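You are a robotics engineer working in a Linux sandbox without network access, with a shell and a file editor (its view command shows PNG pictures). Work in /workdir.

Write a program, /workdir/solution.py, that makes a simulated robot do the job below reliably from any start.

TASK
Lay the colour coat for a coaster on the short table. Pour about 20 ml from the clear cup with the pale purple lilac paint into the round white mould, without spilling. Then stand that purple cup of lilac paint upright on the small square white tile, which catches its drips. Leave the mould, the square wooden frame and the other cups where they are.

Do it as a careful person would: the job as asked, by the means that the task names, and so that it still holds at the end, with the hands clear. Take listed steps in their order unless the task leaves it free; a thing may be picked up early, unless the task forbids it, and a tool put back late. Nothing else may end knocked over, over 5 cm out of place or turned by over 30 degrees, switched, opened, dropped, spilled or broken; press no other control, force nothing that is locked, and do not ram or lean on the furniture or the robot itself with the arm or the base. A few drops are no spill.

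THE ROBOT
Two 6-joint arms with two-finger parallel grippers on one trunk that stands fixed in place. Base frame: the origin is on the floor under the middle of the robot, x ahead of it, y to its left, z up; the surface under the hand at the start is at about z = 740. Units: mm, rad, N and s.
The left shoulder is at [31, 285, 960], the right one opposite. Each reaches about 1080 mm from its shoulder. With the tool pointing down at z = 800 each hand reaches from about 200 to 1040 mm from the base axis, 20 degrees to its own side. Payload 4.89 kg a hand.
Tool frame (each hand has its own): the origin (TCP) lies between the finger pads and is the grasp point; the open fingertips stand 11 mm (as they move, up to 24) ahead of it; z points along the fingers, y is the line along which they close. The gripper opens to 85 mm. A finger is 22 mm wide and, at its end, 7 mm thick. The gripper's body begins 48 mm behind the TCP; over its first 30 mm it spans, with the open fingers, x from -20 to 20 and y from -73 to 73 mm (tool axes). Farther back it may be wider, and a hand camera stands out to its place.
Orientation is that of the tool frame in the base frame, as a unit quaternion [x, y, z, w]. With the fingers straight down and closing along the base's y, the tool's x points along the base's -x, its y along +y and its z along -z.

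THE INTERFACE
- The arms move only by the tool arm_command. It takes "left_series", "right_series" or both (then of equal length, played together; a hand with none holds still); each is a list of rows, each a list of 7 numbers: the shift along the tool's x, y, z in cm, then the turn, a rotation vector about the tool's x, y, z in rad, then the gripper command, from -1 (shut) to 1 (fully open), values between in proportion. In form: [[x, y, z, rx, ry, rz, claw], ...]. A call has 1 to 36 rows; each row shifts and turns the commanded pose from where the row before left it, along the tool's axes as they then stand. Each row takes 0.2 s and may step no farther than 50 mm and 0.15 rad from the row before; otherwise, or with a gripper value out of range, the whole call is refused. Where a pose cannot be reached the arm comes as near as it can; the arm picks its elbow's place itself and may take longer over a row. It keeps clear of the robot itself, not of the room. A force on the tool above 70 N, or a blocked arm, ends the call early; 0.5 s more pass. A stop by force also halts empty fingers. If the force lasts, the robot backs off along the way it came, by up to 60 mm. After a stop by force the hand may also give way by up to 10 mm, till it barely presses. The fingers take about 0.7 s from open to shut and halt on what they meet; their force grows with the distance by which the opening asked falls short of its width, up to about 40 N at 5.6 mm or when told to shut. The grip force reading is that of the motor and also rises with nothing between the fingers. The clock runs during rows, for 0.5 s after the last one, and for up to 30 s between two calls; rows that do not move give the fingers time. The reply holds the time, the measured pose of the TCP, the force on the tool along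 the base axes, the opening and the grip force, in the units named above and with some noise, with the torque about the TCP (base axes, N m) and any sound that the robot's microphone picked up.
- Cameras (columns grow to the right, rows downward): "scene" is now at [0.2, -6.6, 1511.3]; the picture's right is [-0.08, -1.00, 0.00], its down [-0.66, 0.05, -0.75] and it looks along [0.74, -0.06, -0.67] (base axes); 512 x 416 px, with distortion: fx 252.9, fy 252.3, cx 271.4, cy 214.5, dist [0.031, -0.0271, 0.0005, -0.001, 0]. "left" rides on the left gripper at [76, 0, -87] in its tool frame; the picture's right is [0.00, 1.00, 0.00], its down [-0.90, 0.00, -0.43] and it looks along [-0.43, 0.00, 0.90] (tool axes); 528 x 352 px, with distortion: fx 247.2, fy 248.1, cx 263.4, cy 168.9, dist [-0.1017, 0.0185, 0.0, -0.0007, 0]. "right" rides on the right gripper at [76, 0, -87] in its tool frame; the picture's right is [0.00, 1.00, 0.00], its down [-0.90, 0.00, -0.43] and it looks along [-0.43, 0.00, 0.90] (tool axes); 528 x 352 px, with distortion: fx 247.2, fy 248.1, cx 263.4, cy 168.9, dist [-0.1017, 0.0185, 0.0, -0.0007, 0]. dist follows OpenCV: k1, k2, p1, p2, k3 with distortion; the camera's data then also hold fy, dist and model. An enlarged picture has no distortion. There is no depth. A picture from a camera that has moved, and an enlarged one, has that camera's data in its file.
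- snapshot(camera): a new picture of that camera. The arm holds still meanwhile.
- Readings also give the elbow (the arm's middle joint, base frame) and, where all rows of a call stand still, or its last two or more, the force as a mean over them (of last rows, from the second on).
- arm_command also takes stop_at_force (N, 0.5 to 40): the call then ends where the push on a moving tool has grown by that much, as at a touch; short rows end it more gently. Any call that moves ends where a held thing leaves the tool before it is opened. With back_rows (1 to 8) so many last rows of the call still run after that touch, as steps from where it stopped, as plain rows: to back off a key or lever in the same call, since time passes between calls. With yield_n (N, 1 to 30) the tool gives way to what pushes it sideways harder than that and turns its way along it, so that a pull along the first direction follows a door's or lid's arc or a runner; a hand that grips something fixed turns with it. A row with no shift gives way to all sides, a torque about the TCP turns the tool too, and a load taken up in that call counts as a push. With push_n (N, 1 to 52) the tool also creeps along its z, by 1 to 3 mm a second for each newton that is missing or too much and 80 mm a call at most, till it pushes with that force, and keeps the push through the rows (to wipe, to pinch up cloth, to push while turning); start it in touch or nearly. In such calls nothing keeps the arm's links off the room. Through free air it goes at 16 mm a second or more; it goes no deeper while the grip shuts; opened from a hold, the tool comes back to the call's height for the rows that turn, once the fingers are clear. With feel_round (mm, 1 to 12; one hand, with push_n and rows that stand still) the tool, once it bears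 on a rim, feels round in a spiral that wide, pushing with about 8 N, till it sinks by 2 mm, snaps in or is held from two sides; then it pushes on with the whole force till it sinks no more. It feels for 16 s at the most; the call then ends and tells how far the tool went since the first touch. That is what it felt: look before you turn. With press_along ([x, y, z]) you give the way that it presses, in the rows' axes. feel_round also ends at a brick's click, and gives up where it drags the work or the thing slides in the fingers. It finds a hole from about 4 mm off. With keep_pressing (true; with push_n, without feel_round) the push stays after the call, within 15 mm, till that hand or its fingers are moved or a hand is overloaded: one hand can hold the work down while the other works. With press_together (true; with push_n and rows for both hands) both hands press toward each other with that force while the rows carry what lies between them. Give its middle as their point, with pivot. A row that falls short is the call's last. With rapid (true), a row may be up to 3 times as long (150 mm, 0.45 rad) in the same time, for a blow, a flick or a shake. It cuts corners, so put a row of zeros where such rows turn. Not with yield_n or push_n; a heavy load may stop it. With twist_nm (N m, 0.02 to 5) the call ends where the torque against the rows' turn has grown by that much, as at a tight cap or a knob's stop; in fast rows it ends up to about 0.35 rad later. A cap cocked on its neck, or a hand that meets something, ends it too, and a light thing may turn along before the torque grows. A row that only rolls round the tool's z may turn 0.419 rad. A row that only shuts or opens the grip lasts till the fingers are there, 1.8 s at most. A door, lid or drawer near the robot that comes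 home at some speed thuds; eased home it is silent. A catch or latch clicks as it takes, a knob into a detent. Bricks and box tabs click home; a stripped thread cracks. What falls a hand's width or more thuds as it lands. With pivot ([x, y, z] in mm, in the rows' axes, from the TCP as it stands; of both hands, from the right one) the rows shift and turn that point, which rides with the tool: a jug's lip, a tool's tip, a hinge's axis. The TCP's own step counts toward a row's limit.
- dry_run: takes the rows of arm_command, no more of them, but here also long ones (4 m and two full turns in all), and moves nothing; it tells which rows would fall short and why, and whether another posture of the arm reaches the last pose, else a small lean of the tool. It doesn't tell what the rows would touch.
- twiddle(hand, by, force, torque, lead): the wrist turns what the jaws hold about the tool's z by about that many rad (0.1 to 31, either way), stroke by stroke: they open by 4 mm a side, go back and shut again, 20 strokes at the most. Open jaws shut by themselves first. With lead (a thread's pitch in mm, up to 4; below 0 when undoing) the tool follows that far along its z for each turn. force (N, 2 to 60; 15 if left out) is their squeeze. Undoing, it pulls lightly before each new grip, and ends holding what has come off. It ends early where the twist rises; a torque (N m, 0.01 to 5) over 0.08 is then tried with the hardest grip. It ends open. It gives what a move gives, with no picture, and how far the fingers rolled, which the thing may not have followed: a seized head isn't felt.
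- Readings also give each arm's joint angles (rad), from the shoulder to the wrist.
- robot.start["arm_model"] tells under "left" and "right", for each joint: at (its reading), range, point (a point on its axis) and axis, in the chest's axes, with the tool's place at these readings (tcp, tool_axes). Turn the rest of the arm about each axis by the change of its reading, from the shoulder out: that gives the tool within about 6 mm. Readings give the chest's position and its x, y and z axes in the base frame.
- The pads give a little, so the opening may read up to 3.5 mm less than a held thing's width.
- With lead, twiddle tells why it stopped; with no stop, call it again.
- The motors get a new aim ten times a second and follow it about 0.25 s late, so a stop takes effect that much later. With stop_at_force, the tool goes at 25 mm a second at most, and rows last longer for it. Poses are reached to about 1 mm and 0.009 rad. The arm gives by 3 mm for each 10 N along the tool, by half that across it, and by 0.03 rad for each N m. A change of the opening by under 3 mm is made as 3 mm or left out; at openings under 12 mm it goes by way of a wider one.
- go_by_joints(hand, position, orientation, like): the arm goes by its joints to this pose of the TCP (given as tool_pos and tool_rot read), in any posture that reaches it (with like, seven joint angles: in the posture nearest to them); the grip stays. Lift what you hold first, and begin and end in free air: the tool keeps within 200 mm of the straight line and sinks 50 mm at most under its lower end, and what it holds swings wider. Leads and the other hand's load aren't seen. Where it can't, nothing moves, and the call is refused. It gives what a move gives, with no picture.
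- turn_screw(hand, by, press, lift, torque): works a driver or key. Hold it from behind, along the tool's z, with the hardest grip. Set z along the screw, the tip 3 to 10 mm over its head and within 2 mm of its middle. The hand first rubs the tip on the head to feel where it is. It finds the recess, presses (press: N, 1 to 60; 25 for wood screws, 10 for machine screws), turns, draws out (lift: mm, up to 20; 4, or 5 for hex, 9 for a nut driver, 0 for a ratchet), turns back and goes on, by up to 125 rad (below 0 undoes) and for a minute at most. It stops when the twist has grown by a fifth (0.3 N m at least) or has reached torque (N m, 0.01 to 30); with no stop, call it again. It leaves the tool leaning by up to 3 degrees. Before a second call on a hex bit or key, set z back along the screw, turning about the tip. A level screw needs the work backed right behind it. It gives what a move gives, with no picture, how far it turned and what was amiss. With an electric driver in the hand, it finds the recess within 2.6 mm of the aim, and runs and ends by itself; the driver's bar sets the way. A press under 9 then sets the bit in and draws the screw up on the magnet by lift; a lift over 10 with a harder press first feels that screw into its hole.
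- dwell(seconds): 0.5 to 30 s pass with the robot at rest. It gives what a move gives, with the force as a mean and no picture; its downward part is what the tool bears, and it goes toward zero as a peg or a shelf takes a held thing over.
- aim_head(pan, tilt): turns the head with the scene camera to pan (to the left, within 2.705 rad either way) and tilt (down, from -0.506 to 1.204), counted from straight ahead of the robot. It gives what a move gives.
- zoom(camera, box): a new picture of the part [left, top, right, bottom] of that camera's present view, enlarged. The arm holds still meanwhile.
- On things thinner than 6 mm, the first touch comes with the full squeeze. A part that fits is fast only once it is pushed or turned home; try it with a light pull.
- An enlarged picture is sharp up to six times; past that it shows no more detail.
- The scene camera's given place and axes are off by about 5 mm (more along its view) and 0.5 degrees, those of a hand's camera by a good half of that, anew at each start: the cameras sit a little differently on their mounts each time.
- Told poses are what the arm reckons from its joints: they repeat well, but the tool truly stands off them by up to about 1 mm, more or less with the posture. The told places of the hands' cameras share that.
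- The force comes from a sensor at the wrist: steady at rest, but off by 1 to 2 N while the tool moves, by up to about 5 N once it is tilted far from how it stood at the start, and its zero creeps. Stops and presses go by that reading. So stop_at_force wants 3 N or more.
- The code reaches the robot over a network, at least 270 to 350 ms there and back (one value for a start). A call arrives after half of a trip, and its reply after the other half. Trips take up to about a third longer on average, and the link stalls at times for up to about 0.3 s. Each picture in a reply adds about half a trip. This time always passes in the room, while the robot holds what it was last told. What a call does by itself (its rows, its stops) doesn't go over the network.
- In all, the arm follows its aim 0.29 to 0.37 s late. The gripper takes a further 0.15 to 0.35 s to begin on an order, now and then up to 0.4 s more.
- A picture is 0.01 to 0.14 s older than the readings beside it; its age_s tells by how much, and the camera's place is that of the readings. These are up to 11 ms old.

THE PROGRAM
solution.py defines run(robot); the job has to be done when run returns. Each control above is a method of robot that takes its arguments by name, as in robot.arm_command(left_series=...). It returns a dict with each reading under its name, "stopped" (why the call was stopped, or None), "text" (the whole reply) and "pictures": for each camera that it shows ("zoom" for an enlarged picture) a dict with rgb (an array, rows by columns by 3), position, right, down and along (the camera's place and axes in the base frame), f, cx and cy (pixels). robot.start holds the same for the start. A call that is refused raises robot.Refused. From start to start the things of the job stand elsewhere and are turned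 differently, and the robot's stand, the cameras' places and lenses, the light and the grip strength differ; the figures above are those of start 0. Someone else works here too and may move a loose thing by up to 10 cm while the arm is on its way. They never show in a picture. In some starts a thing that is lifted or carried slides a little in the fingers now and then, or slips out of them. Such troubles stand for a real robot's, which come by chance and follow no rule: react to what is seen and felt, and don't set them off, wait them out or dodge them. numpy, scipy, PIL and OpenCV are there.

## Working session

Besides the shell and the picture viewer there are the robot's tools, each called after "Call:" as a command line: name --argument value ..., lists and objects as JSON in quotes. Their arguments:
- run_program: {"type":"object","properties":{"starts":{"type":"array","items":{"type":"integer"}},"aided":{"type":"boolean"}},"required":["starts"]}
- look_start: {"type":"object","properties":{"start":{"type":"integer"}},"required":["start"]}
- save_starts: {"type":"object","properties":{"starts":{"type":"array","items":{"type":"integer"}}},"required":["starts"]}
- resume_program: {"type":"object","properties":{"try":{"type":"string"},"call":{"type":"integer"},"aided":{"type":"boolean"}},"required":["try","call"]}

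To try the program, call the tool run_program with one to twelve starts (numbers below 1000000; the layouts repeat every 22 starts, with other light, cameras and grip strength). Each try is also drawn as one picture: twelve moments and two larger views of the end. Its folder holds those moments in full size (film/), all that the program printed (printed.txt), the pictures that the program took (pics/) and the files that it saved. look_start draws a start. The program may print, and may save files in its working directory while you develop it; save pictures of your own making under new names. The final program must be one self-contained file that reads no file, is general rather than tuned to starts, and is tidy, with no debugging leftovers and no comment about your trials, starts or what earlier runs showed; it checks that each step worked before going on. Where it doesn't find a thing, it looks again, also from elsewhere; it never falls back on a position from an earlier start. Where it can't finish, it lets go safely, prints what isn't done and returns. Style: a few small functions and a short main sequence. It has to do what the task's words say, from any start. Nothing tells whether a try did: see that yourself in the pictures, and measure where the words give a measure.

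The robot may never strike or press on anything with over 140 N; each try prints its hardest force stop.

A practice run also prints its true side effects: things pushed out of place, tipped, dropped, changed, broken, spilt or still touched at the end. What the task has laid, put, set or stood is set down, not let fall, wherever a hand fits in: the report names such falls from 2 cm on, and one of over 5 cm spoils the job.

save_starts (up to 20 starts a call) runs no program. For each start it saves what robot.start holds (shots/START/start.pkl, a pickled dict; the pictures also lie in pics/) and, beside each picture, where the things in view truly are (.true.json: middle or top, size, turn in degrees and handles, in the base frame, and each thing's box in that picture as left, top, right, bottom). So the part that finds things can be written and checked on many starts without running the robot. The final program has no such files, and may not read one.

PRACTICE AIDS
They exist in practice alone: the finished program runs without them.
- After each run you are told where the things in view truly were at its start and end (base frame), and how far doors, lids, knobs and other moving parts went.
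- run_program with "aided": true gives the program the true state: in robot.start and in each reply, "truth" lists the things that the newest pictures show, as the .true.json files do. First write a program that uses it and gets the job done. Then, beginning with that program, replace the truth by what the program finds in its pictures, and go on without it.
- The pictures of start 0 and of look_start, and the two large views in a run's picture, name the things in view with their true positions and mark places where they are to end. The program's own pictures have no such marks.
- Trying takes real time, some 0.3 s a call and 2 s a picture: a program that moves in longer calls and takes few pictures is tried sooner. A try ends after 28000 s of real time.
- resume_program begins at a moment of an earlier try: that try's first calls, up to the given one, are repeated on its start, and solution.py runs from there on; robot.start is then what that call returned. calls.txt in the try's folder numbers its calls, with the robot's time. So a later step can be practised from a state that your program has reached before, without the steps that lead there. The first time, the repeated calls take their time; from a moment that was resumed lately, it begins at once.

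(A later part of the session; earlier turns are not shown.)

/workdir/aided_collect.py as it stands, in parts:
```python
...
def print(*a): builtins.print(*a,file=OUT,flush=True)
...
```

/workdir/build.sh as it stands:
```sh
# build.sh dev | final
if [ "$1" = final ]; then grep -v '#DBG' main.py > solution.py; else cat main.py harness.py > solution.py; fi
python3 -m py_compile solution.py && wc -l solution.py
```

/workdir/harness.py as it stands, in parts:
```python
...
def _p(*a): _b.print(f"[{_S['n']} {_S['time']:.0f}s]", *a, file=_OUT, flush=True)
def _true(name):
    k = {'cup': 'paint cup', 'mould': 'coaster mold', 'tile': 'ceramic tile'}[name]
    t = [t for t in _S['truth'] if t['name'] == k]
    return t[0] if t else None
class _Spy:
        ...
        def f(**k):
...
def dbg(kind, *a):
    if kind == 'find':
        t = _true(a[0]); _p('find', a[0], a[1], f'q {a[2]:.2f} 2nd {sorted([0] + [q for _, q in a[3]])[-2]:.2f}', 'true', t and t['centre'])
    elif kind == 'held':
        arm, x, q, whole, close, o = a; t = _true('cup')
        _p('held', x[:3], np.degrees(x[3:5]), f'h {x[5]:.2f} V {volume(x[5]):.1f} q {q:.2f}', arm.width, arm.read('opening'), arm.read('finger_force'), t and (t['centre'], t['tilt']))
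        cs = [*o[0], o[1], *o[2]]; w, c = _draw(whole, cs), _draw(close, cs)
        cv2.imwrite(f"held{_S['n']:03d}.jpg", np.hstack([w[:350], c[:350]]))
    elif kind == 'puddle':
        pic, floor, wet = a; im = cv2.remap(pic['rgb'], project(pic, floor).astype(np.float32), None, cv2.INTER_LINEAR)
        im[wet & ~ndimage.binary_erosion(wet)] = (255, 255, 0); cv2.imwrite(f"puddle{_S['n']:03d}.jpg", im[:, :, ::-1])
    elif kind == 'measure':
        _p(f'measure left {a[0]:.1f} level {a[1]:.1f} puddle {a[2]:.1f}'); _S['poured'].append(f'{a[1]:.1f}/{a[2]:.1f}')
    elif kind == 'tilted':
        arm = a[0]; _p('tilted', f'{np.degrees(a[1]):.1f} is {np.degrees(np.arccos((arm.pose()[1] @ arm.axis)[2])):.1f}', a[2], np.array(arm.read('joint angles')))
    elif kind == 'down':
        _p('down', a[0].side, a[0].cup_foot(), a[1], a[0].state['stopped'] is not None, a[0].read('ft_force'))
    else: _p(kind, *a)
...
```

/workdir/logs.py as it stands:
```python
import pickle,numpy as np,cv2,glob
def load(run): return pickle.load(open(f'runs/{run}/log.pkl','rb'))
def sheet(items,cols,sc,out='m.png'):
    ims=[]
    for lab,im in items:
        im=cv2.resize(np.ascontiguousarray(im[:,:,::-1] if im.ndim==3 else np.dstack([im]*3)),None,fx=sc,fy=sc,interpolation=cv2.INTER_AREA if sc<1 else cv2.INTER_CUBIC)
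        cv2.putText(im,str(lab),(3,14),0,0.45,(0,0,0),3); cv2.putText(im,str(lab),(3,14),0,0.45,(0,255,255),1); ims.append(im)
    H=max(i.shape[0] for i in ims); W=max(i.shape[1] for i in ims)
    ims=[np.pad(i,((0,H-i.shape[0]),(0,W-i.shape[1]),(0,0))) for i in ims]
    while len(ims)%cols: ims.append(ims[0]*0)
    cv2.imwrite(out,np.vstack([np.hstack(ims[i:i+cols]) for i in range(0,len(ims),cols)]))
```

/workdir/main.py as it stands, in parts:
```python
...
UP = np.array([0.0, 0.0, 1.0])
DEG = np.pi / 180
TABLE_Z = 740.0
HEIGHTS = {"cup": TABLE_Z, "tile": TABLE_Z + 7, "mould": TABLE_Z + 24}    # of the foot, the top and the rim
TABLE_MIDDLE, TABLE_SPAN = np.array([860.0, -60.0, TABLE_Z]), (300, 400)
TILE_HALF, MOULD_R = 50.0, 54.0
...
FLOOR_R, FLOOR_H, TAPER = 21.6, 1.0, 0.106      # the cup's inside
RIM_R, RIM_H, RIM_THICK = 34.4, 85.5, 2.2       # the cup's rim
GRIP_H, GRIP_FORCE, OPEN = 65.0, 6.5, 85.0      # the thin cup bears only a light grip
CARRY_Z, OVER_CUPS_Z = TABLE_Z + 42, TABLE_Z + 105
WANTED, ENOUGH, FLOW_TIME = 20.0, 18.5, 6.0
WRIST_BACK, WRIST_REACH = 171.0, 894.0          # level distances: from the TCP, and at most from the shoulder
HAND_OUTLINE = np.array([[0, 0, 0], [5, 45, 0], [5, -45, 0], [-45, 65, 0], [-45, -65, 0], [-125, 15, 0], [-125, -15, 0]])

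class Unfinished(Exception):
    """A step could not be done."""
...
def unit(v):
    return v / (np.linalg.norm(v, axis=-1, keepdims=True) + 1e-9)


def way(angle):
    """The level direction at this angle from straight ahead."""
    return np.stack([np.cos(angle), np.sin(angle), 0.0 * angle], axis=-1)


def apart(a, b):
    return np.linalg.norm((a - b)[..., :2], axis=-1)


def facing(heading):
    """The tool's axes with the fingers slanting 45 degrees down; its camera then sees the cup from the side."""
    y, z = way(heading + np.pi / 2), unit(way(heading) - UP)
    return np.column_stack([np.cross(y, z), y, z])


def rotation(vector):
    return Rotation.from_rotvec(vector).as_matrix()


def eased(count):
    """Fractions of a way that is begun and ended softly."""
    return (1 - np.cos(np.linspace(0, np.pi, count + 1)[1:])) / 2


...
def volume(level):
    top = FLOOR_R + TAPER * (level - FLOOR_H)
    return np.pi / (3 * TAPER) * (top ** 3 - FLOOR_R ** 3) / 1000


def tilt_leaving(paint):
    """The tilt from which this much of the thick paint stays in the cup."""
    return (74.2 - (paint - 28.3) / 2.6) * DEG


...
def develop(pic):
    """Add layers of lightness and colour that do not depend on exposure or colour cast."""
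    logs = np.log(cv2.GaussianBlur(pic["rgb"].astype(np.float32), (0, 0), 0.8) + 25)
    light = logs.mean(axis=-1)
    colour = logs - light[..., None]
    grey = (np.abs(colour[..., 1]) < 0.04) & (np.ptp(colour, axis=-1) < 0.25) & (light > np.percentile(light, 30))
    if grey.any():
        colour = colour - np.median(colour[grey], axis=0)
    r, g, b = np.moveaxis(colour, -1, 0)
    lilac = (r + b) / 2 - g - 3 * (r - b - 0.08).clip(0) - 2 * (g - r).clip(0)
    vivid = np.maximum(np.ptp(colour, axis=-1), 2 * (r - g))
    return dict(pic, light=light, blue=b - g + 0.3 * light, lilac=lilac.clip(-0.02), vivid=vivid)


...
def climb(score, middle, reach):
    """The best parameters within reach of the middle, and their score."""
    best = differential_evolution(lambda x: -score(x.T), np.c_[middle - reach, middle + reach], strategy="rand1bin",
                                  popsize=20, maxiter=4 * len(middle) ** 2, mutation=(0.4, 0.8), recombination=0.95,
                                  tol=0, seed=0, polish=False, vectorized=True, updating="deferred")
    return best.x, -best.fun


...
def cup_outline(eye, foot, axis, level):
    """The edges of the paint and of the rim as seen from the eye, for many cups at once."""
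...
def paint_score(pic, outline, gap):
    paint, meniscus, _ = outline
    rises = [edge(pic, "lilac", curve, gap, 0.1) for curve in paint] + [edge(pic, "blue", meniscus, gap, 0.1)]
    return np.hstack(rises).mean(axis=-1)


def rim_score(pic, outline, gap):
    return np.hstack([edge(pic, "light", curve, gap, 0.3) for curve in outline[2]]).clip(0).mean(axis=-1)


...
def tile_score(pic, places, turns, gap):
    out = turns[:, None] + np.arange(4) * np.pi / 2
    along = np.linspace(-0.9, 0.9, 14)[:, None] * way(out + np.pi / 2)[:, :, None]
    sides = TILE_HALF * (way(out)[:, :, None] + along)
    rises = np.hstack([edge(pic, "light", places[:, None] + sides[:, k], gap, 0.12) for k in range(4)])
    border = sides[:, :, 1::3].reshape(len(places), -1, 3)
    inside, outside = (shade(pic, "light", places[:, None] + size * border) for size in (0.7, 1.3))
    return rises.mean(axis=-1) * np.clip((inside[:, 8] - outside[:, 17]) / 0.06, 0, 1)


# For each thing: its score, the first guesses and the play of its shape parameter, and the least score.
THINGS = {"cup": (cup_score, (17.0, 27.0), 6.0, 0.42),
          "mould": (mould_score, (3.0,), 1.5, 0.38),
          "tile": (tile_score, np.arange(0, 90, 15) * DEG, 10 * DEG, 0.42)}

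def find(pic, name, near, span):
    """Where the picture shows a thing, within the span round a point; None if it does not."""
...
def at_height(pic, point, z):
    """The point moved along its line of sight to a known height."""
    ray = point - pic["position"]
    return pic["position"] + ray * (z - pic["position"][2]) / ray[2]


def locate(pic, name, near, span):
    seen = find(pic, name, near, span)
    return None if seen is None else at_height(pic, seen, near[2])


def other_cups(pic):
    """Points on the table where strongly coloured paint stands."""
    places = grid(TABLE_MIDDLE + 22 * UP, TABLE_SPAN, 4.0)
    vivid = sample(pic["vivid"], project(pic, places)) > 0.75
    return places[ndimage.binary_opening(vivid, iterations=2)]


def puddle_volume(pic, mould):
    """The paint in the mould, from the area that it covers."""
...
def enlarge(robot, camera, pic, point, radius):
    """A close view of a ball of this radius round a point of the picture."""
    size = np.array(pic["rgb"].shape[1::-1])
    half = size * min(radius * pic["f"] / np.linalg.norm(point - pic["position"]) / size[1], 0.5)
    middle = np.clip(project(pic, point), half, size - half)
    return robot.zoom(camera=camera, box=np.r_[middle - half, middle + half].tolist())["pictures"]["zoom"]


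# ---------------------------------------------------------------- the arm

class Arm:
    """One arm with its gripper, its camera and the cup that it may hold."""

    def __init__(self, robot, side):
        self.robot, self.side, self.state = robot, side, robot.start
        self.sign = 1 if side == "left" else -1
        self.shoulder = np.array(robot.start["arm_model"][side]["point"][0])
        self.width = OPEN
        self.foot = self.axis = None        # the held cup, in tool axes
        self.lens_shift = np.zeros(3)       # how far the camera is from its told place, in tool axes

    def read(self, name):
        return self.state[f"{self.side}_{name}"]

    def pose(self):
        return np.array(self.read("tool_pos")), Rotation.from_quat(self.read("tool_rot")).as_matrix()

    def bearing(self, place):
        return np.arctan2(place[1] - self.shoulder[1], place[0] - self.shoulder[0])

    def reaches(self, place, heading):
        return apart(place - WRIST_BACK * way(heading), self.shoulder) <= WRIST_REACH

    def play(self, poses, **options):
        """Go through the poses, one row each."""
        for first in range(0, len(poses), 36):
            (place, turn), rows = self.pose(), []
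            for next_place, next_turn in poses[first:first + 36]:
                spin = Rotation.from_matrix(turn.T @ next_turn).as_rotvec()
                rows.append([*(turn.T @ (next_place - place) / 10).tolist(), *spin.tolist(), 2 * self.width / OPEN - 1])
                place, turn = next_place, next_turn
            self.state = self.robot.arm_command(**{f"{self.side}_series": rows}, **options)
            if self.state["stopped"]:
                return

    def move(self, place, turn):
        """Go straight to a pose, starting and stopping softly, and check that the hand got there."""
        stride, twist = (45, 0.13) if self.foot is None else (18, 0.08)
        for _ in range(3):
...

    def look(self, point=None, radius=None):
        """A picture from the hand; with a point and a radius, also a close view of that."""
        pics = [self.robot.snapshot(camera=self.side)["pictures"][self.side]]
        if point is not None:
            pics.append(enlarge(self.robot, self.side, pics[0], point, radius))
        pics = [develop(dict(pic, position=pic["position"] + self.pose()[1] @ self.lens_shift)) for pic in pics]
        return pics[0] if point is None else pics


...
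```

View /workdir/m.png

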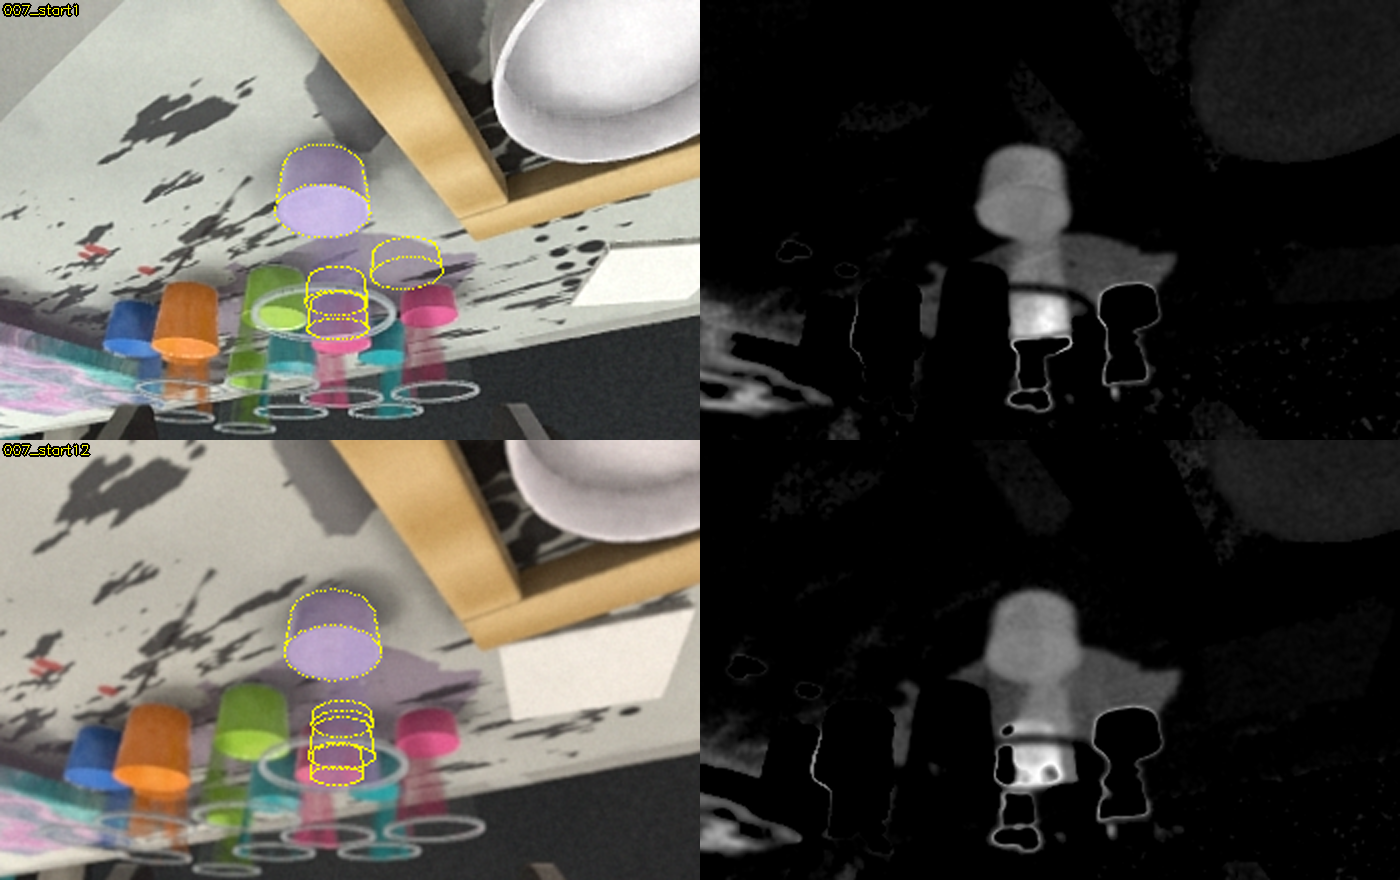

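```bash
cd /workdir && python3 - <<'E'
s=open('main.py').read()
s=s.replace("inside[:, 8] - outside[:, 17]","inside[:, 8] - outside[:, 13]")
s=s.replace("lilac = (r + b) / 2 - g - 3 * (r - b - 0.08).clip(0) - 2 * (g - r).clip(0)","lilac = (r + b) / 2 - g - 3 * (r - b - 0.08).clip(0) - 2 * (np.abs(r - g - 0.11) - 0.11).clip(0)")
s=s.replace('''def facing(heading):
    """The tool's axes with the fingers slanting 45 degrees down; its camera then sees the cup from the side."""
    y, z = way(heading + np.pi / 2), unit(way(heading) - UP)
''','''def facing(heading, dip=45 * DEG):
    """The tool's axes for a heading. With the fingers at 45 degrees, the hand's camera sees the cup from the side."""
    y, z = way(heading + np.pi / 2), np.cos(dip) * way(heading) - np.sin(dip) * UP
''')
s=s.replace("GRIP_H, GRIP_FORCE, OPEN = 65.0, 6.5, 85.0      # the thin cup bears only a light grip","""GRIP_H, OPEN = 66.0, 85.0
GRIP_FORCE, LEAST_FORCE = 3.5, 1.2              # a harder grip drives the tapered cup upward, or cracks it""")
s=s.replace("WANTED, ENOUGH, FLOW_TIME = 20.0, 18.5, 6.0","WANTED, ENOUGH, RUN_ON = 20.0, 18.0, 2.0        # RUN_ON still flows while the cup is turned back")
s=s.replace("WRIST_BACK, WRIST_REACH = 171.0, 894.0          # level distances: from the TCP, and at most from the shoulder","WRIST_BACK, WRIST_REACH = 242.0, 892.0          # the wrist's distance from the TCP, and at most from the shoulder")
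s=s.replace('10 * DEG, 0.42)}','10 * DEG, 0.45)}').replace("6.0, 0.42)","6.0, 0.48)")
a=s.index('def locate('); b=s.index('def other_cups')
s=s[:a]+'''def locate(pic, name, near, span):
    seen = find(pic, name, near, span)
    return None if seen is None else at_height(pic, seen, near[2])


'''+s[b:]
s=s[:s.index('# ---------------------------------------------------------------- the arm')]
s+='''# ---------------------------------------------------------------- the arm

class Arm:
    """One arm with its gripper, its camera and the cup that it may hold."""

    def __init__(self, robot, side):
        self.robot, self.side, self.state = robot, side, robot.start
        self.sign = 1 if side == "left" else -1
        self.shoulder = np.array(robot.start["arm_model"][side]["point"][0])
        self.width = OPEN
        self.foot = self.axis = None        # the held cup, in tool axes
        self.lens_shift = np.zeros(3)       # how far the camera is from its told place, in tool axes

    def read(self, name):
        return self.state[f"{self.side}_{name}"]

    def pose(self):
        return np.array(self.read("tool_pos")), Rotation.from_quat(self.read("tool_rot")).as_matrix()

    def bearing(self, place):
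        return np.arctan2(place[1] - self.shoulder[1], place[0] - self.shoulder[0])

    def overreach(self, place, turn):
        return apart(place - WRIST_BACK * turn[:, 2], self.shoulder) - WRIST_REACH

    def play(self, poses, **options):
        """Go through the poses, one row each."""
        for first in range(0, len(poses), 36):
            (place, turn), rows = self.pose(), []
            for next_place, next_turn in poses[first:first + 36]:
                spin = Rotation.from_matrix(turn.T @ next_turn).as_rotvec()
                rows.append([*(turn.T @ (next_place - place) / 10).tolist(), *spin.tolist(), 2 * self.width / OPEN - 1])
                place, turn = next_place, next_turn
            self.state = self.robot.arm_command(**{f"{self.side}_series": rows}, **options)
            if self.state["stopped"]:
                return

    def move(self, place, turn):
        """Go straight to a pose, starting and stopping softly, and check that the hand got there."""
        stride, twist = (45, 0.13) if self.foot is None else (18, 0.08)
        for _ in range(3):
            start, start_turn = self.pose()
            spin = Rotation.from_matrix(start_turn.T @ turn).as_rotvec()
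            rows = 2 + int(np.pi / 2 * max(np.linalg.norm(place - start) / stride, np.linalg.norm(spin) / twist))
            self.play([(start + (place - start) * s, start_turn @ rotation(spin * s)) for s in eased(rows)])
            self.keep_hold()
            if np.linalg.norm(self.pose()[0] - place) < 6:
                return
        raise Unfinished(f"the {self.side} hand could not get to {place.round()}")

    def draw_aside(self):
        """Rise over the cups and leave the head's view."""
        place, turn = self.pose()
        if place[2] < OVER_CUPS_Z + GRIP_H:
            self.move(np.r_[place[:2], OVER_CUPS_Z + GRIP_H], turn)
        if self.foot is None:
            self.move(np.array([550.0, 460.0 * self.sign, 1050.0]), facing(0.0, 90 * DEG))
        else:
            self.move(*self.holding(np.array([680.0, 340.0 * self.sign, OVER_CUPS_Z]), 0.0))

    def grip(self, width):
        self.width = width
        self.play([self.pose()] * 4)

    def squeeze(self, force):
        """Close by small steps until the fingers press so hard; False if there is nothing between them."""
        while self.read("finger_force") < force:
            if self.width < 2 * FLOOR_R + 6:
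                return False
            self.grip(min(self.width - 3, 64.5))
        return True

    def keep_hold(self):
        if self.foot is not None and not self.squeeze(LEAST_FORCE):
            self.release()
            raise StartOver

    def release(self):
        """Open and back away along the fingers."""
        self.foot = self.axis = None
        self.grip(OPEN)
        place, turn = self.pose()
        self.move(place - 130 * turn[:, 2], turn)

    def holding(self, foot, heading, tip=np.eye(3)):
        """The pose that brings the held cup's foot as near to a place as it can get, upright or else tipped so."""
        turn = tip @ rotation(np.cross(facing(heading) @ self.axis, UP)) @ facing(heading)
        place = foot - turn @ self.foot
        return place - max(self.overreach(place, turn), 0) * way(self.bearing(place)), turn

    def cup_foot(self):
        place, turn = self.pose()
        return place + turn @ self.foot

    def look(self, point=None, radius=None):
        """A picture from the hand: the whole view, or a close one round a point."""
        place, turn = self.pose()
        view = self.robot.start["pictures"][self.side]
        ...
'''
open('main_head.py','w').write(s[:s.index("    def look(self, point=None")])
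E
cat > tail.py <<'E'
    def look(self, point, radius):
        """Two pictures from the hand: the whole view and a close one round a point."""
        whole = self.robot.snapshot(camera=self.side)["pictures"][self.side]
        close = enlarge(self.robot, self.side, whole, point, radius)
        return [develop(dict(pic, position=pic["position"] + self.pose()[1] @ self.lens_shift)) for pic in (whole, close)]


def see_cup_in_hand(arm):
    """Note how the cup sits between the fingers; give the paint in it, or None if it cannot be made out."""
    def cups(x):
        axis = unit(np.c_[x[:, 3:5], np.ones(len(x))]) @ frame.T
        return place + x[:, :3] @ frame.T - GRIP_H * axis, axis

    def score(x, gap):
        outline = cup_outline(whole["position"], *cups(x), x[:, 5])
        return 0.6 * paint_score(close, outline, gap) + 0.4 * rim_score(whole, outline, gap)

    for _ in range(3):
        place, turn = arm.pose()
        frame = turn @ facing(0.0).T
        whole, close = arm.look(place - (GRIP_H - 16) * frame[:, 2], 33)
        fit, _ = climb(lambda x: score(x, 1.0), np.array([2, 0, 4, 0, 0, 21]), np.array([13, 5, 12, 0.22, 0.07, 16]))
        fit, quality = climb(lambda x: score(x, 0.37), fit, np.array([3, 1.5, 3, 0.05, 0.03, 2]))
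        dbg("held", arm, fit, quality, whole, close, cup_outline(whole["position"], *cups(fit[None]), fit[5:]))  #DBG
        if quality > 0.33:
            (foot,), (axis,) = cups(fit[None])
            if arm.foot is None:
                shift = at_height(whole, foot, TABLE_Z) - foot      # a cup just gripped still stands on the table
                arm.lens_shift, foot = arm.lens_shift + turn.T @ shift, foot + shift
            arm.foot, arm.axis = turn.T @ (foot - place), turn.T @ axis
            return volume(fit[5])
        arm.state = arm.robot.dwell(seconds=3)
        arm.keep_hold()
    return None


# ---------------------------------------------------------------- the table

class Table:
    """What is known of the things on the table and of the pouring."""

    def __init__(self, robot, arms):
        self.robot, self.arms = robot, arms
        self.places = {}
        self.cups = None
        self.full = None
        self.poured = 0.0

    def room(self, points):
        """How far the points keep from the other cups' paint."""
        return apart(np.reshape(points, (-1, 1, 3)), self.cups).min(initial=np.inf)

    def spot(self, pic, name, near, span):
        """Note a thing's place if the picture shows it, clear of the other cups."""
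        place = locate(pic, name, np.r_[near[:2], HEIGHTS[name]], span)
        if place is None or self.room(place) < 30:
            return False
        self.places[name] = place
        return True

    def views(self):
        """Pictures of the whole table: from several turns of the head, then from the free hands."""
        for pan, tilt, shift in ((-0.06, 0.73, 0), (0.2, 0.7, 100), (-0.3, 0.8, -100)):
            self.robot.aim_head(pan=pan, tilt=tilt)
            wide = self.robot.snapshot(camera="scene")["pictures"]["scene"]
            yield develop(enlarge(self.robot, "scene", wide, TABLE_MIDDLE + [-40, shift, 0], 380))
        for arm in self.arms:
            if arm.foot is None:
                arm.move(np.array([620.0, 120.0 * arm.sign, 1080.0]), facing(0.0, 70 * DEG))
                pic = arm.look(TABLE_MIDDLE, 330)[1]
                arm.draw_aside()
                yield pic

    def survey(self, names):
        """Clear the view and look for these things until all are found."""
        for arm in self.arms:
            arm.draw_aside()
        for pic in self.views():
            if self.cups is None:
                self.cups = other_cups(pic)
            names = [name for name in names if not self.spot(pic, name, TABLE_MIDDLE, TABLE_SPAN)]
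            if not names:
                return
        raise Unfinished(f"found no {' and no '.join(names)}")


def best_heading(arm, table, place):
    """The heading that leaves the hand room and reach at a place, and its merit."""
    def merit(heading):
        room = table.room(place + HAND_OUTLINE @ rotation(heading * UP).T)
        return min(room, 35) - 5 * abs(heading) - 2 * max(arm.overreach(place, facing(heading)) + 20, 0)

    heading = max(arm.bearing(place) + np.array([0, -5, 5, -10, 10, -20, 20]) * DEG, key=merit)
    return heading, merit(heading)


def carry(arm, table, foot, heading):
    """Take the upright cup to a place: low over the table, or over the other cups where they are in the way."""
    start, turn = arm.cup_foot(), arm.pose()[1]
    start_heading = np.arctan2(-turn[0, 1], turn[1, 1])
    if apart(start, foot) > 15:
        swept = [start + s * (foot - start) + HAND_OUTLINE @ rotation((s * heading + (1 - s) * start_heading) * UP).T
                 for s in np.linspace(0, 1, 20)]
        height = max(start[2], CARRY_Z if table.room(swept) > 15 else OVER_CUPS_Z)
        for place, course in ((start, start_heading), (foot, heading)):
            if place[2] < height - 15:
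                arm.move(*arm.holding(np.r_[place[:2], height], course))
    arm.move(*arm.holding(foot, heading))


def home_in(arm, table, name, go_to):
    """Go to a thing and look, until it is where the hand expects it."""
    for _ in range(6):
        expected = table.places[name]
        go_to(expected)
        if not table.spot(arm.look(expected, 85)[1], name, expected, (50, 50)):
            table.survey([name])
        elif apart(table.places[name], expected) < 18:
            return
    raise Unfinished(f"could not close in on the {name}")


# ---------------------------------------------------------------- the steps

def choose_arm(table):
    """The arm with the most room and reach at the cup and at the tile."""
    return max(table.arms, key=lambda arm: sum(best_heading(arm, table, table.places[name])[1] for name in ("cup", "tile")))


def pick_up(arm, table):
    """Slide the open fingers round the cup, watching that it stays put, then grip it."""
    def stand_off(cup, back):
        turn = facing(best_heading(arm, table, cup)[0])
        arm.move(cup + GRIP_H * UP - back * turn[:, 2], turn)

    def closes_in(back):
        cup = table.places["cup"]
        stand_off(cup, back)
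        if table.spot(arm.look(cup + 15 * UP, 50)[1], "cup", cup, (15, 15)) and apart(table.places["cup"], cup) < 6:
            return True
        stand_off(cup, 140)
        return False

    for _ in range(4):
        home_in(arm, table, "cup", lambda cup: stand_off(cup, 140))
        if closes_in(70) and closes_in(0):
            paint = arm.squeeze(GRIP_FORCE) and see_cup_in_hand(arm)
            if paint:
                table.full = table.full or paint
                return
            arm.release()
    raise Unfinished("could not grip the cup")


def pouring_pose(arm, mould, tilt):
    """The pose with the cup tipped between its far side and a finger, its lip over the mould's middle."""
    heading = arm.bearing(mould) - arm.sign * 30 * DEG
    outward = way(heading - arm.sign * 60 * DEG)
    tip = rotation(np.cross(UP, outward) * tilt)
    lip = mould + 2 * outward + (14 + max(RIM_H * np.cos(tilt) - 10 * np.sin(tilt), 18)) * UP
    return arm.holding(lip - tip @ (32 * outward + RIM_H * UP), heading, tip)


def watch_mould(watcher, mould):
    """Set the free hand's camera on the mould; give a function that tells the paint in it."""
    watcher.move(mould + [0, 155 * watcher.sign, 265], facing(-watcher.sign * 90 * DEG, 90 * DEG))
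    whole, close = watcher.look(mould, 62)
    seen = find(close, "mould", mould, (15, 15))
    if seen is not None:
        return lambda: puddle_volume(develop(enlarge(watcher.robot, watcher.side, whole, mould, 62)), seen)


def run_paint(arm, mould, left, puddle, goal):
    """Tip the cup a little further whenever the flow slackens, until the puddle has reached the goal."""
    tilt = tilt_leaving(left) - 4 * DEG
    arm.move(*pouring_pose(arm, mould, 0.0))
    arm.play([pouring_pose(arm, mould, tilt * s) for s in eased(26)])
    before = -np.inf
    while not arm.state["stopped"] and tilt < STEEPEST:
        now = puddle()
        dbg("flow", arm, tilt, now)  #DBG
        if now >= goal:
            break
        if now - before < (1.5 if now < goal - 5 else 0.5):
            tilt += (0.8 if now < goal - 5 else 0.5) * DEG
        before = now
        arm.play([pouring_pose(arm, mould, tilt)])
    arm.play([pouring_pose(arm, mould, tilt * (1 - s)) for s in eased(26)[3:]])
    arm.keep_hold()


def pour(arm, table):
    """Pour under the free hand's camera, then check the amount by the puddle and by the level in the cup."""
    watcher = next(other for other in table.arms if other is not arm)
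    run_on = RUN_ON
    for _ in range(6):
        home_in(arm, table, "mould", lambda mould: carry(arm, table, mould + [-20, 25 * arm.sign, 50], 0.0))
        mould = table.places["mould"]
        puddle = watch_mould(watcher, mould)
        left = see_cup_in_hand(arm)
        if puddle is None:
            continue
        table.poured = puddle()
        dbg("measure", left or 0, table.full - (left or 0), table.poured)  #DBG
        if left and abs(table.full - left - table.poured) < 3:
            table.poured = (table.full - left + table.poured) / 2
        if table.poured >= ENOUGH:
            return watcher.draw_aside()
        run_paint(arm, mould, table.full - table.poured, puddle, puddle() + WANTED - table.poured - run_on)
        run_on = RUN_ON / 2
    raise Unfinished("could not pour enough")


def set_down(arm, table, place):
    """Lower the cup until it stands on a place, then let go."""
    heading = best_heading(arm, table, place)[0]
    for _ in range(3):
        carry(arm, table, place + 12 * UP, heading)
        arm.play([arm.holding(place + z * UP, heading) for z in range(10, -6, -2)], stop_at_force=4)
        dbg("down", arm, place)  #DBG
        if arm.cup_foot()[2] < place[2] + 3:
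            return arm.release()
        arm.move(*arm.holding(place + 25 * UP, heading))
        see_cup_in_hand(arm)
    raise Unfinished("the cup does not come to stand")


def stand_on_tile(arm, table):
    """Stand the cup on the tile and see that it is there."""
    def hover(tile):
        heading = best_heading(arm, table, tile)[0]
        carry(arm, table, tile - 15 * way(heading) + 45 * UP, heading)
        see_cup_in_hand(arm)

    home_in(arm, table, "tile", hover)
    tile = table.places["tile"]
    place, turn = arm.holding(tile, best_heading(arm, table, tile)[0])
    if apart(place + turn @ arm.foot, tile) > 20:
        set_down(arm, table, table.places["cup"])       # for the other arm, which may reach
        raise StartOver
    set_down(arm, table, tile)
    pic = arm.look(tile, 85)[1]
    cup = locate(pic, "cup", tile, (40, 40))
    table.spot(pic, "tile", tile, (50, 50))
    if cup is None or apart(cup, table.places["tile"]) > TILE_HALF - FLOOR_R:
        raise StartOver


def do_job(table):
    for _ in range(4):
        table.survey(["cup", "mould", "tile"])
        arm = choose_arm(table)
        try:
            pick_up(arm, table)
            if table.poured < ENOUGH:
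                pour(arm, table)
            stand_on_tile(arm, table)
            return arm.draw_aside()
        except StartOver:
            print("The cup has to be picked up again.")
    raise Unfinished("the cup would not stay in the hand or on the tile")


def let_go(table):
    """Stand a held cup back where it was taken from and clear the hands."""
    for arm in sorted(table.arms, key=lambda arm: arm.foot is not None):
        try:
            if arm.foot is not None:
                set_down(arm, table, table.places["cup"])
            arm.draw_aside()
        except (Unfinished, StartOver, table.robot.Refused) as trouble:
            print(f"The {arm.side} hand is not clear: {trouble}")


def run(robot):
    table = Table(robot, [Arm(robot, "left"), Arm(robot, "right")])
    try:
        do_job(table)
        print(f"Poured about {table.poured:.1f} ml; the cup stands on the tile.")
    except (Unfinished, robot.Refused) as trouble:
        print(f"Not done: {trouble}. The mould holds about {table.poured:.0f} ml and the cup is not on the tile.")
        let_go(table)
E
cat main_head.py tail.py > main.py; rm main_head.py tail.py
python3 - <<'E'
s=open('/workdir/main.py').read()
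s=s.replace("WRIST_BACK, WRIST_REACH =","STEEPEST = 92 * DEG\nWRIST_BACK, WRIST_REACH =")
s=s.replace("HAND_OUTLINE = np.array([[0, 0, 0], [5, 45, 0]","HAND_OUTLINE = np.array([[33, 0, 0], [5, 45, 0]")
open('/workdir/main.py','w').write(s)
h=open('/workdir/harness.py').read()
h=h.replace("    elif kind == 'tilted':","    elif kind == 'flow':\n        _p(f'flow {np.degrees(a[1]):.1f} {a[2]:.1f}', a[0].read('finger_force'), _true('cup') and _true('cup')['tilt'])\n    elif kind == 'tilted':")
h=h.replace("cv2.imwrite(f\"puddle{_S['n']:03d}.jpg\", im[:, :, ::-1])","cv2.imwrite(f\"puddle{_S['n']:03d}.jpg\", im[::-1, :, ::-1])")
open('/workdir/harness.py','w').write(h)
E
sh build.sh dev
```

```text
688 solution.py
```

Call:
run_program --starts '[4,9]' --aided true

```text
start 4: the program ran to its end; ended at 660 s after 567 calls; force stops 0; side effects: none; picture: runs/009_start4/film.png
truly, at the start (base frame, mm): paint cup middle [709.0, -182.0, 783.0], turned -161.0 degrees; coaster mold middle [770.0, 115.0, 752.0], turned -90.0 degrees; ceramic tile middle [1010.0, 100.0, 743.0], turned -111.0 degrees; paint cup middle [838.0, -281.0, 783.0], turned 9.0 degrees; paint cup middle [842.0, -213.0, 783.0], turned -25.0 degrees; paint cup middle [864.0, -139.0, 783.0], turned -141.0 degrees; paint cup middle [913.0, -302.0, 783.0], turned 83.0 degrees; painting on push pins middle [799.0, -486.0, 764.0], turned -90.0 degrees; paint cup middle [956.0, -196.0, 783.0], turned -105.0 degrees; paint cup middle [933.0, -126.0, 783.0], turned -38.0 degrees; painting on push pins middle [818.0, 384.0, 764.0], turned -90.0 degrees; paint cup middle [1000.0, -298.0, 783.0], turned 135.0 degrees; paint cup middle [958.0, -55.0, 783.0], turned -163.0 degrees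; paint cup middle [1002.0, -122.0, 783.0], turned 14.0 degrees; unpinned stretcher frame middle [770.0, 115.0, 749.0], turned -90.0 degrees
truly, at the end (base frame, mm): paint cup middle [709.0, -184.0, 783.0], turned -167.0 degrees; coaster mold middle [773.0, 122.0, 752.0], turned -90.0 degrees; ceramic tile middle [1010.0, 100.0, 743.0], turned -111.0 degrees; painting on push pins middle [799.0, -486.0, 764.0], turned -90.0 degrees; painting on push pins middle [818.0, 384.0, 764.0], turned -90.0 degrees; paint cup middle [838.0, -281.0, 783.0], turned 9.0 degrees
Not done: could not pour enough. The mould holds about 13 ml and the cup is not on the tile.
2.6/0.0 26.6/13.7 32.0/13.1 28.7/13.1 28.9/12.9 29.1/12.9

start 9: the program ran to its end; ended at 168 s after 114 calls; force stops 0; side effects: none; picture: runs/009_start9/film.png
truly, at the start (base frame, mm): paint cup middle [766.0, -151.0, 783.0], turned -106.0 degrees; coaster mold middle [770.0, 15.0, 752.0], turned -90.0 degrees; ceramic tile middle [1040.0, -49.0, 743.0], turned -92.0 degrees; paint cup middle [838.0, -381.0, 783.0], turned 9.0 degrees; painting on push pins middle [818.0, 284.0, 764.0], turned -90.0 degrees; paint cup middle [842.0, -313.0, 783.0], turned -25.0 degrees; painting on push pins middle [799.0, -586.0, 764.0], turned -90.0 degrees; paint cup middle [913.0, -402.0, 783.0], turned 83.0 degrees; paint cup middle [863.0, -239.0, 783.0], turned -141.0 degrees; paint cup middle [956.0, -296.0, 783.0], turned -105.0 degrees; paint cup middle [933.0, -226.0, 783.0], turned -38.0 degrees; paint cup middle [1000.0, -398.0, 783.0], turned 135.0 degrees; unpinned stretcher frame middle [770.0, 15.0, 749.0], turned -90.0 degrees
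truly, at the end (base frame, mm): paint cup middle [1037.0, -49.0, 790.0], turned -91.0 degrees; coaster mold middle [770.0, 15.0, 752.0], turned -90.0 degrees; ceramic tile middle [1040.0, -49.0, 743.0], turned -92.0 degrees; painting on push pins middle [799.0, -586.0, 764.0], turned -90.0 degrees; paint cup middle [838.0, -381.0, 783.0], turned 9.0 degrees; painting on push pins middle [818.0, 284.0, 764.0], turned -90.0 degrees; paint cup middle [842.0, -313.0, 783.0], turned -25.0 degrees
Poured about 18.9 ml; the cup stands on the tile.
0.7/0.0 20.3/17.5
```

```bash
cd /workdir && cat > show.sh <<'E'
# condensed log
awk '/ flow /{printf "%s:%s ", $4,$5; f=1; next} {if(f)print ""; f=0; print}' runs/$1/out.txt | cut -c1-${2:-700}
E
sh show.sh 009_start9 | tail -n +7; echo; sh show.sh 009_start4 | sed -n 7,19p
python3 - <<'E'
from logs import *
it=[]
for r in ('009_start9','009_start4'):
    d=load(r); z=[e for e in d['log'] if e['cam']=='zoom' and e['pic']['position'][2]>1050 and e['pic']['position'][2]<1200]
    z=z[:40]; 
    for e in [z[i] for i in (1,14,20,25,len(z)-1 if r[-1]=='4' else -4,-1)]: it.append((f"{r} {e['n']}",e['pic']['rgb']))
sheet(it,4,0.7)
E
```

```text
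[19 31s] held [ 0.8 -0.8 -0.5] [0.5 0.0] h 25.29 V 40.0 q 0.60 58.5 60.9 6.0 ([766.0, -152.0, 783.0], 0)
[23 39s] find mould [770.1  14.4 763.5   1.5] q 0.55 2nd 0.13 true [770.0, 15.0, 752.0]
[26 46s] find mould [770.4  17.2 770.0   3.4] q 0.78 2nd 0.00 true [770.0, 15.0, 752.0]
[28 46s] held [ 1.2 -0.7 -0.7] [ 0.5 -0.1] h 24.89 V 39.3 q 0.61 58.5 60.9 5.6 ([757.0, 1.0, 856.0], 1)
[29 46s] measure left 39.3 level 0.7 puddle 0.0
65.8:0.0 65.8:0.0 66.6:0.0 67.4:0.0 68.2:0.0 69.0:0.2 69.8:0.6 70.6:1.2 71.4:2.6 72.2:3.9 73.0:6.1 73.0:7.3 73.8:8.6 74.6:9.7 75.4:11.7 75.4:12.8 75.4:13.7 75.4:14.3 75.4:15.2 75.4:15.5 75.9:15.5 76.4:16.1 76.4:16.3 76.9:17.2 76.9:17.8 
[85 113s] find mould [771.4  14.5 763.0   1.7] q 0.70 2nd 0.14 true [770.0, 15.0, 752.0]
[88 116s] find mould [770.5  16.4 768.5   3.0] q 0.84 2nd 0.00 true [770.0, 15.0, 752.0]
[90 116s] held [ 1.9 -0.6 -0.6] [0.3 0.1] h 13.64 V 19.7 q 0.60 58.5 60.9 5.7 ([749.0, -10.0, 857.0], 1)
[91 116s] measure left 19.7 level 20.3 puddle 17.5
[97 136s] held [ 1.9 -0.9 -0.4] [ 0.4 -0.1] h 13.96 V 20.2 q 0.58 58.5 60.9 6.2 ([1037.0, -44.0, 835.0], 1)
[99 136s] find tile [1040.7  -49.7  745.0   -0.0] q 0.50 2nd 0.36 true [1040.0, -49.0, 743.0]
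[104 146s] held [ 1.9 -1.0 -0.4] [ 0.4 -0.1] h 13.79 V 19.9 q 0.58 58.5 60.9 6.0 ([1023.0, -54.0, 834.0], 1)
[106 146s] find tile [1040.2  -49.5  745.2   -0.0] q 0.53 2nd 0.39 true [1040.0, -49.0, 743.0]
[108 154s] STOPPED stopped in row 8 (right hand): the force on the tool changed by as much as was asked; the commanded pose now lies on the row's line, as far along as the tool got
[108 154s] down right [1038.8  -49.2  747.2] [1038.3  -50.0  747.0] True [0.0, 0.2, 3.4]
[112 159s] find cup [1040.9  -48.9  745.2   14.3] q 0.75 2nd 0.05 true [1037.0, -49.0, 790.0]
[112 159s] find tile [1042.2  -49.7  745.5   -0.0] q 0.92 2nd 0.31 true [1040.0, -49.0, 743.0]

[19 32s] held [ 4.2  3.6 -1.9] [ 0.7 -0.4] h 23.65 V 37.0 q 0.58 58.5 60.8 7.2 ([710.0, -179.0, 783.0], 0)
[23 44s] find mould [768.7 118.5 765.1   2.9] q 0.70 2nd 0.17 true [770.0, 115.0, 752.0]
[26 51s] find mould [770.9 111.2 767.2   3.9] q 0.71 2nd 0.00 true [770.0, 115.0, 752.0]
[28 51s] held [1.2 3.0 4.6] [ 5.5 -0.3] h 22.18 V 34.4 q 0.52 58.5 60.1 4.1 ([741.0, 130.0, 863.0], 5)
[29 51s] measure left 34.4 level 2.6 puddle 0.0
67.4:0.0 67.4:0.0 68.2:0.4 69.0:1.3 69.8:2.4 70.6:3.6 71.4:4.7 72.2:6.4 72.2:7.6 73.0:8.9 73.8:9.9 74.6:11.2 75.4:12.3 75.4:13.1 75.4:13.5 75.9:13.9 76.4:14.1 76.9:15.1 76.9:14.8 77.4:15.7 77.4:16.1 77.9:16.6 77.9:16.1 78.4:16.8 
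[83 119s] find mould [773.8 125.8 763.5   2.0] q 0.67 2nd 0.16 true [773.0, 122.0, 752.0]
[86 122s] find mould [774.2 118.3 767.5   3.8] q 0.66 2nd 0.00 true [773.0, 122.0, 752.0]
[88 122s] held [-2.4  3.8 -5.9] [-1.2 -0.7] h 7.86 V 10.4 q 0.39 58.5 60.8 5.9 ([750.0, 141.0, 844.0], 2)
[89 122s] measure left 10.4 level 26.6 puddle 13.7
72.1:15.1 72.1:15.1 72.6:15.1 73.1:15.1 73.6:15.1 74.1:14.9 74.6:15.1 75.1:15.0 75.6:15.1 76.1:15.0 76.6:15.1 77.1:15.1 77.6:14.9 78.1:15.1 78.6:15.1 79.1:15.1 79.6:15.1 80.1:15.4 80.6:15.7 81.1:15.7 81.6:15.7 82.1:15.6 82.6:15.4 83.1:15.5 83.6:15.4 84.1:15.4 84.6:15.4 85.1:15.3 85.6:15.2 86.1:15.4 86.6:15.4 87.1:15.2 87.6:15.2 88.1:15.2 88.6:15.2 89.1:15.1 89.6:15.0 90.1:15.2 90.6:15.2 91.1:15.0 91.6:15.1 
[178 222s] find mould [773.5 125.5 763.2   2.3] q 0.79 2nd 0.21 true [773.0, 122.0, 752.0]
[181 225s] find mould [774.2 119.6 765.0   3.6] q 0.77 2nd 0.00 true [773.0, 122.0, 752.0]
```

View /workdir/m.png

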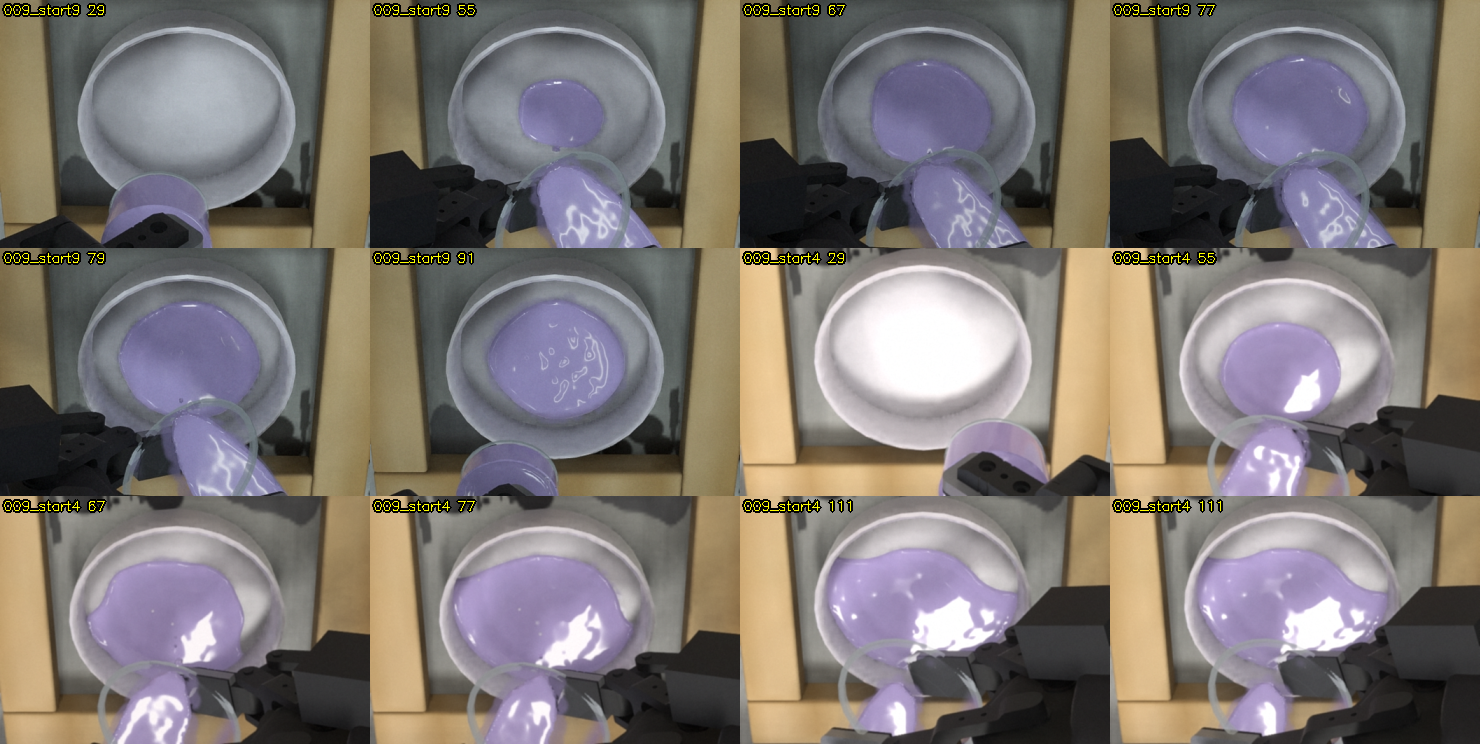

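```bash
cd /workdir && python3 - <<'E'
from logs import *
d=load('009_start4'); last=None
for g in d['grip']:
    if last is None or abs(g[3]-last[3])>0.3 or abs(g[4]-last[4])>1.2: print(f'{g[0]}:{g[1]:.0f}s {g[2][0]} {g[3]}/{g[4]}',end='; ')
    last=g
print()
last=None
for e in d['log']:
    if 20<e['n']<95:
        t=e['truth'][0]; m=[q['centre'] for q in e['truth'] if 'mold' in q['name']]
        if e['n']<40 or e['n']%8==1: print(e['n'],e['cam'],t['name'],t['centre'],t['tilt'],t['foot_top_z'],m)
E
sed -n 20,36p runs/009_start4/calls.txt | tr '\n' ';'; grep held runs/009_start4/out.txt | cut -c1-130
```

```text
1:2s a 85.3/0.0; 15:29s a 64.4/0.0; 16:30s a 62.0/1.2; 17:32s a 60.8/7.2; 20:37s a 60.3/5.7; 21:44s a 60.1/4.1; 31:61s a 61.2/5.5; 32:67s a 60.8/5.4; 175:217s a 60.3/4.6; 484:559s a 60.3/3.8; 564:650s a 85.3/0.1; 
22 left paint cup [741.0, 130.0, 863.0] 5 [816.0, 909.0] [[770.0, 115.0, 752.0]]
23 zoom paint cup [741.0, 130.0, 863.0] 5 [816.0, 909.0] [[770.0, 115.0, 752.0]]
25 right paint cup [741.0, 130.0, 863.0] 5 [816.0, 909.0] [[770.0, 115.0, 752.0]]
26 zoom paint cup [741.0, 130.0, 863.0] 5 [816.0, 909.0] [[770.0, 115.0, 752.0]]
27 left paint cup [741.0, 130.0, 863.0] 5 [816.0, 909.0] [[770.0, 115.0, 752.0]]
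28 zoom paint cup [741.0, 130.0, 863.0] 5 [816.0, 909.0] [[770.0, 115.0, 752.0]]
29 zoom paint cup [741.0, 130.0, 863.0] 5 [816.0, 909.0] [[770.0, 115.0, 752.0]]
30 zoom paint cup [741.0, 130.0, 863.0] 5 [816.0, 909.0] [[770.0, 115.0, 752.0]]
33 zoom paint cup [790.0, 179.0, 807.0] 70 [761.0, 853.0] [[773.0, 122.0, 752.0]]
35 zoom paint cup [790.0, 178.0, 808.0] 70 [762.0, 854.0] [[773.0, 122.0, 752.0]]
37 zoom paint cup [791.0, 178.0, 808.0] 71 [762.0, 854.0] [[773.0, 122.0, 752.0]]
39 zoom paint cup [790.0, 178.0, 807.0] 72 [762.0, 853.0] [[773.0, 122.0, 752.0]]
41 zoom paint cup [790.0, 178.0, 807.0] 73 [762.0, 852.0] [[773.0, 122.0, 752.0]]
49 zoom paint cup [791.0, 178.0, 808.0] 75 [764.0, 852.0] [[773.0, 122.0, 752.0]]
57 zoom paint cup [791.0, 177.0, 811.0] 78 [769.0, 853.0] [[773.0, 122.0, 752.0]]
65 zoom paint cup [790.0, 176.0, 813.0] 79 [771.0, 854.0] [[773.0, 122.0, 752.0]]
73 zoom paint cup [790.0, 176.0, 814.0] 80 [773.0, 855.0] [[773.0, 122.0, 752.0]]
89 zoom paint cup [750.0, 141.0, 844.0] 2 [800.0, 888.0] [[773.0, 122.0, 752.0]]
20 36.9 s arm_command;21 43.7 s arm_command;22 44.1 s snapshot;23 44.7 s zoom;24 50.6 s arm_command;25 50.9 s snapshot;26 51.4 s zoom;27 52.2 s snapshot;28 52.8 s zoom;29 54.6 s zoom;30 55.1 s zoom;31 61.0 s arm_command;32 67.2 s arm_command;33 67.6 s zoom;34 69.0 s arm_command;35 69.4 s zoom;36 70.8 s arm_command;[19 32s] held [ 4.2  3.6 -1.9] [ 0.7 -0.4] h 23.65 V 37.0 q 0.58 58.5 60.8 7.2 ([710.0, -179.0, 783.0], 0)
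[28 51s] held [1.2 3.0 4.6] [ 5.5 -0.3] h 22.18 V 34.4 q 0.52 58.5 60.1 4.1 ([741.0, 130.0, 863.0], 5)
[88 122s] held [-2.4  3.8 -5.9] [-1.2 -0.7] h 7.86 V 10.4 q 0.39 58.5 60.8 5.9 ([750.0, 141.0, 844.0], 2)
[183 225s] held [ 5.8  1.4 -3.0] [-2.5  3.9] h 4.40 V 5.1 q 0.40 58.5 60.3 4.8 ([760.0, 143.0, 860.0], 8)
[292 340s] held [ 2.1  1.6 -1.2] [-3.7  5.3] h 6.53 V 8.3 q 0.41 58.5 60.3 4.5 ([749.0, 147.0, 859.0], 4)
[385 441s] held [ 2.1  2.1 -1.5] [-3.8  5.6] h 6.39 V 8.1 q 0.40 58.5 60.3 4.6 ([752.0, 147.0, 856.0], 3)
[478 541s] held [ 2.7  2.3 -1.1] [-3.6  5.7] h 6.28 V 7.9 q 0.41 58.5 60.3 5.0 ([752.0, 146.0, 857.0], 3)
```

```bash
cd /workdir && python3 - <<'E'
from logs import *
d=load('009_start9')
it=[(e['n'],e['pic']['rgb']) for e in d['log'] if e['n'] in (105,106,112)]
it+=[(f[-7:],cv2.resize(cv2.imread(f)[:,:,::-1],None,fx=1.6,fy=1.6)) for f in [sorted(glob.glob('runs/009_start9/puddle*'))[i] for i in (10,26,-1)]]
sheet(it,3,0.9)
E
```

```text
(no output)
```

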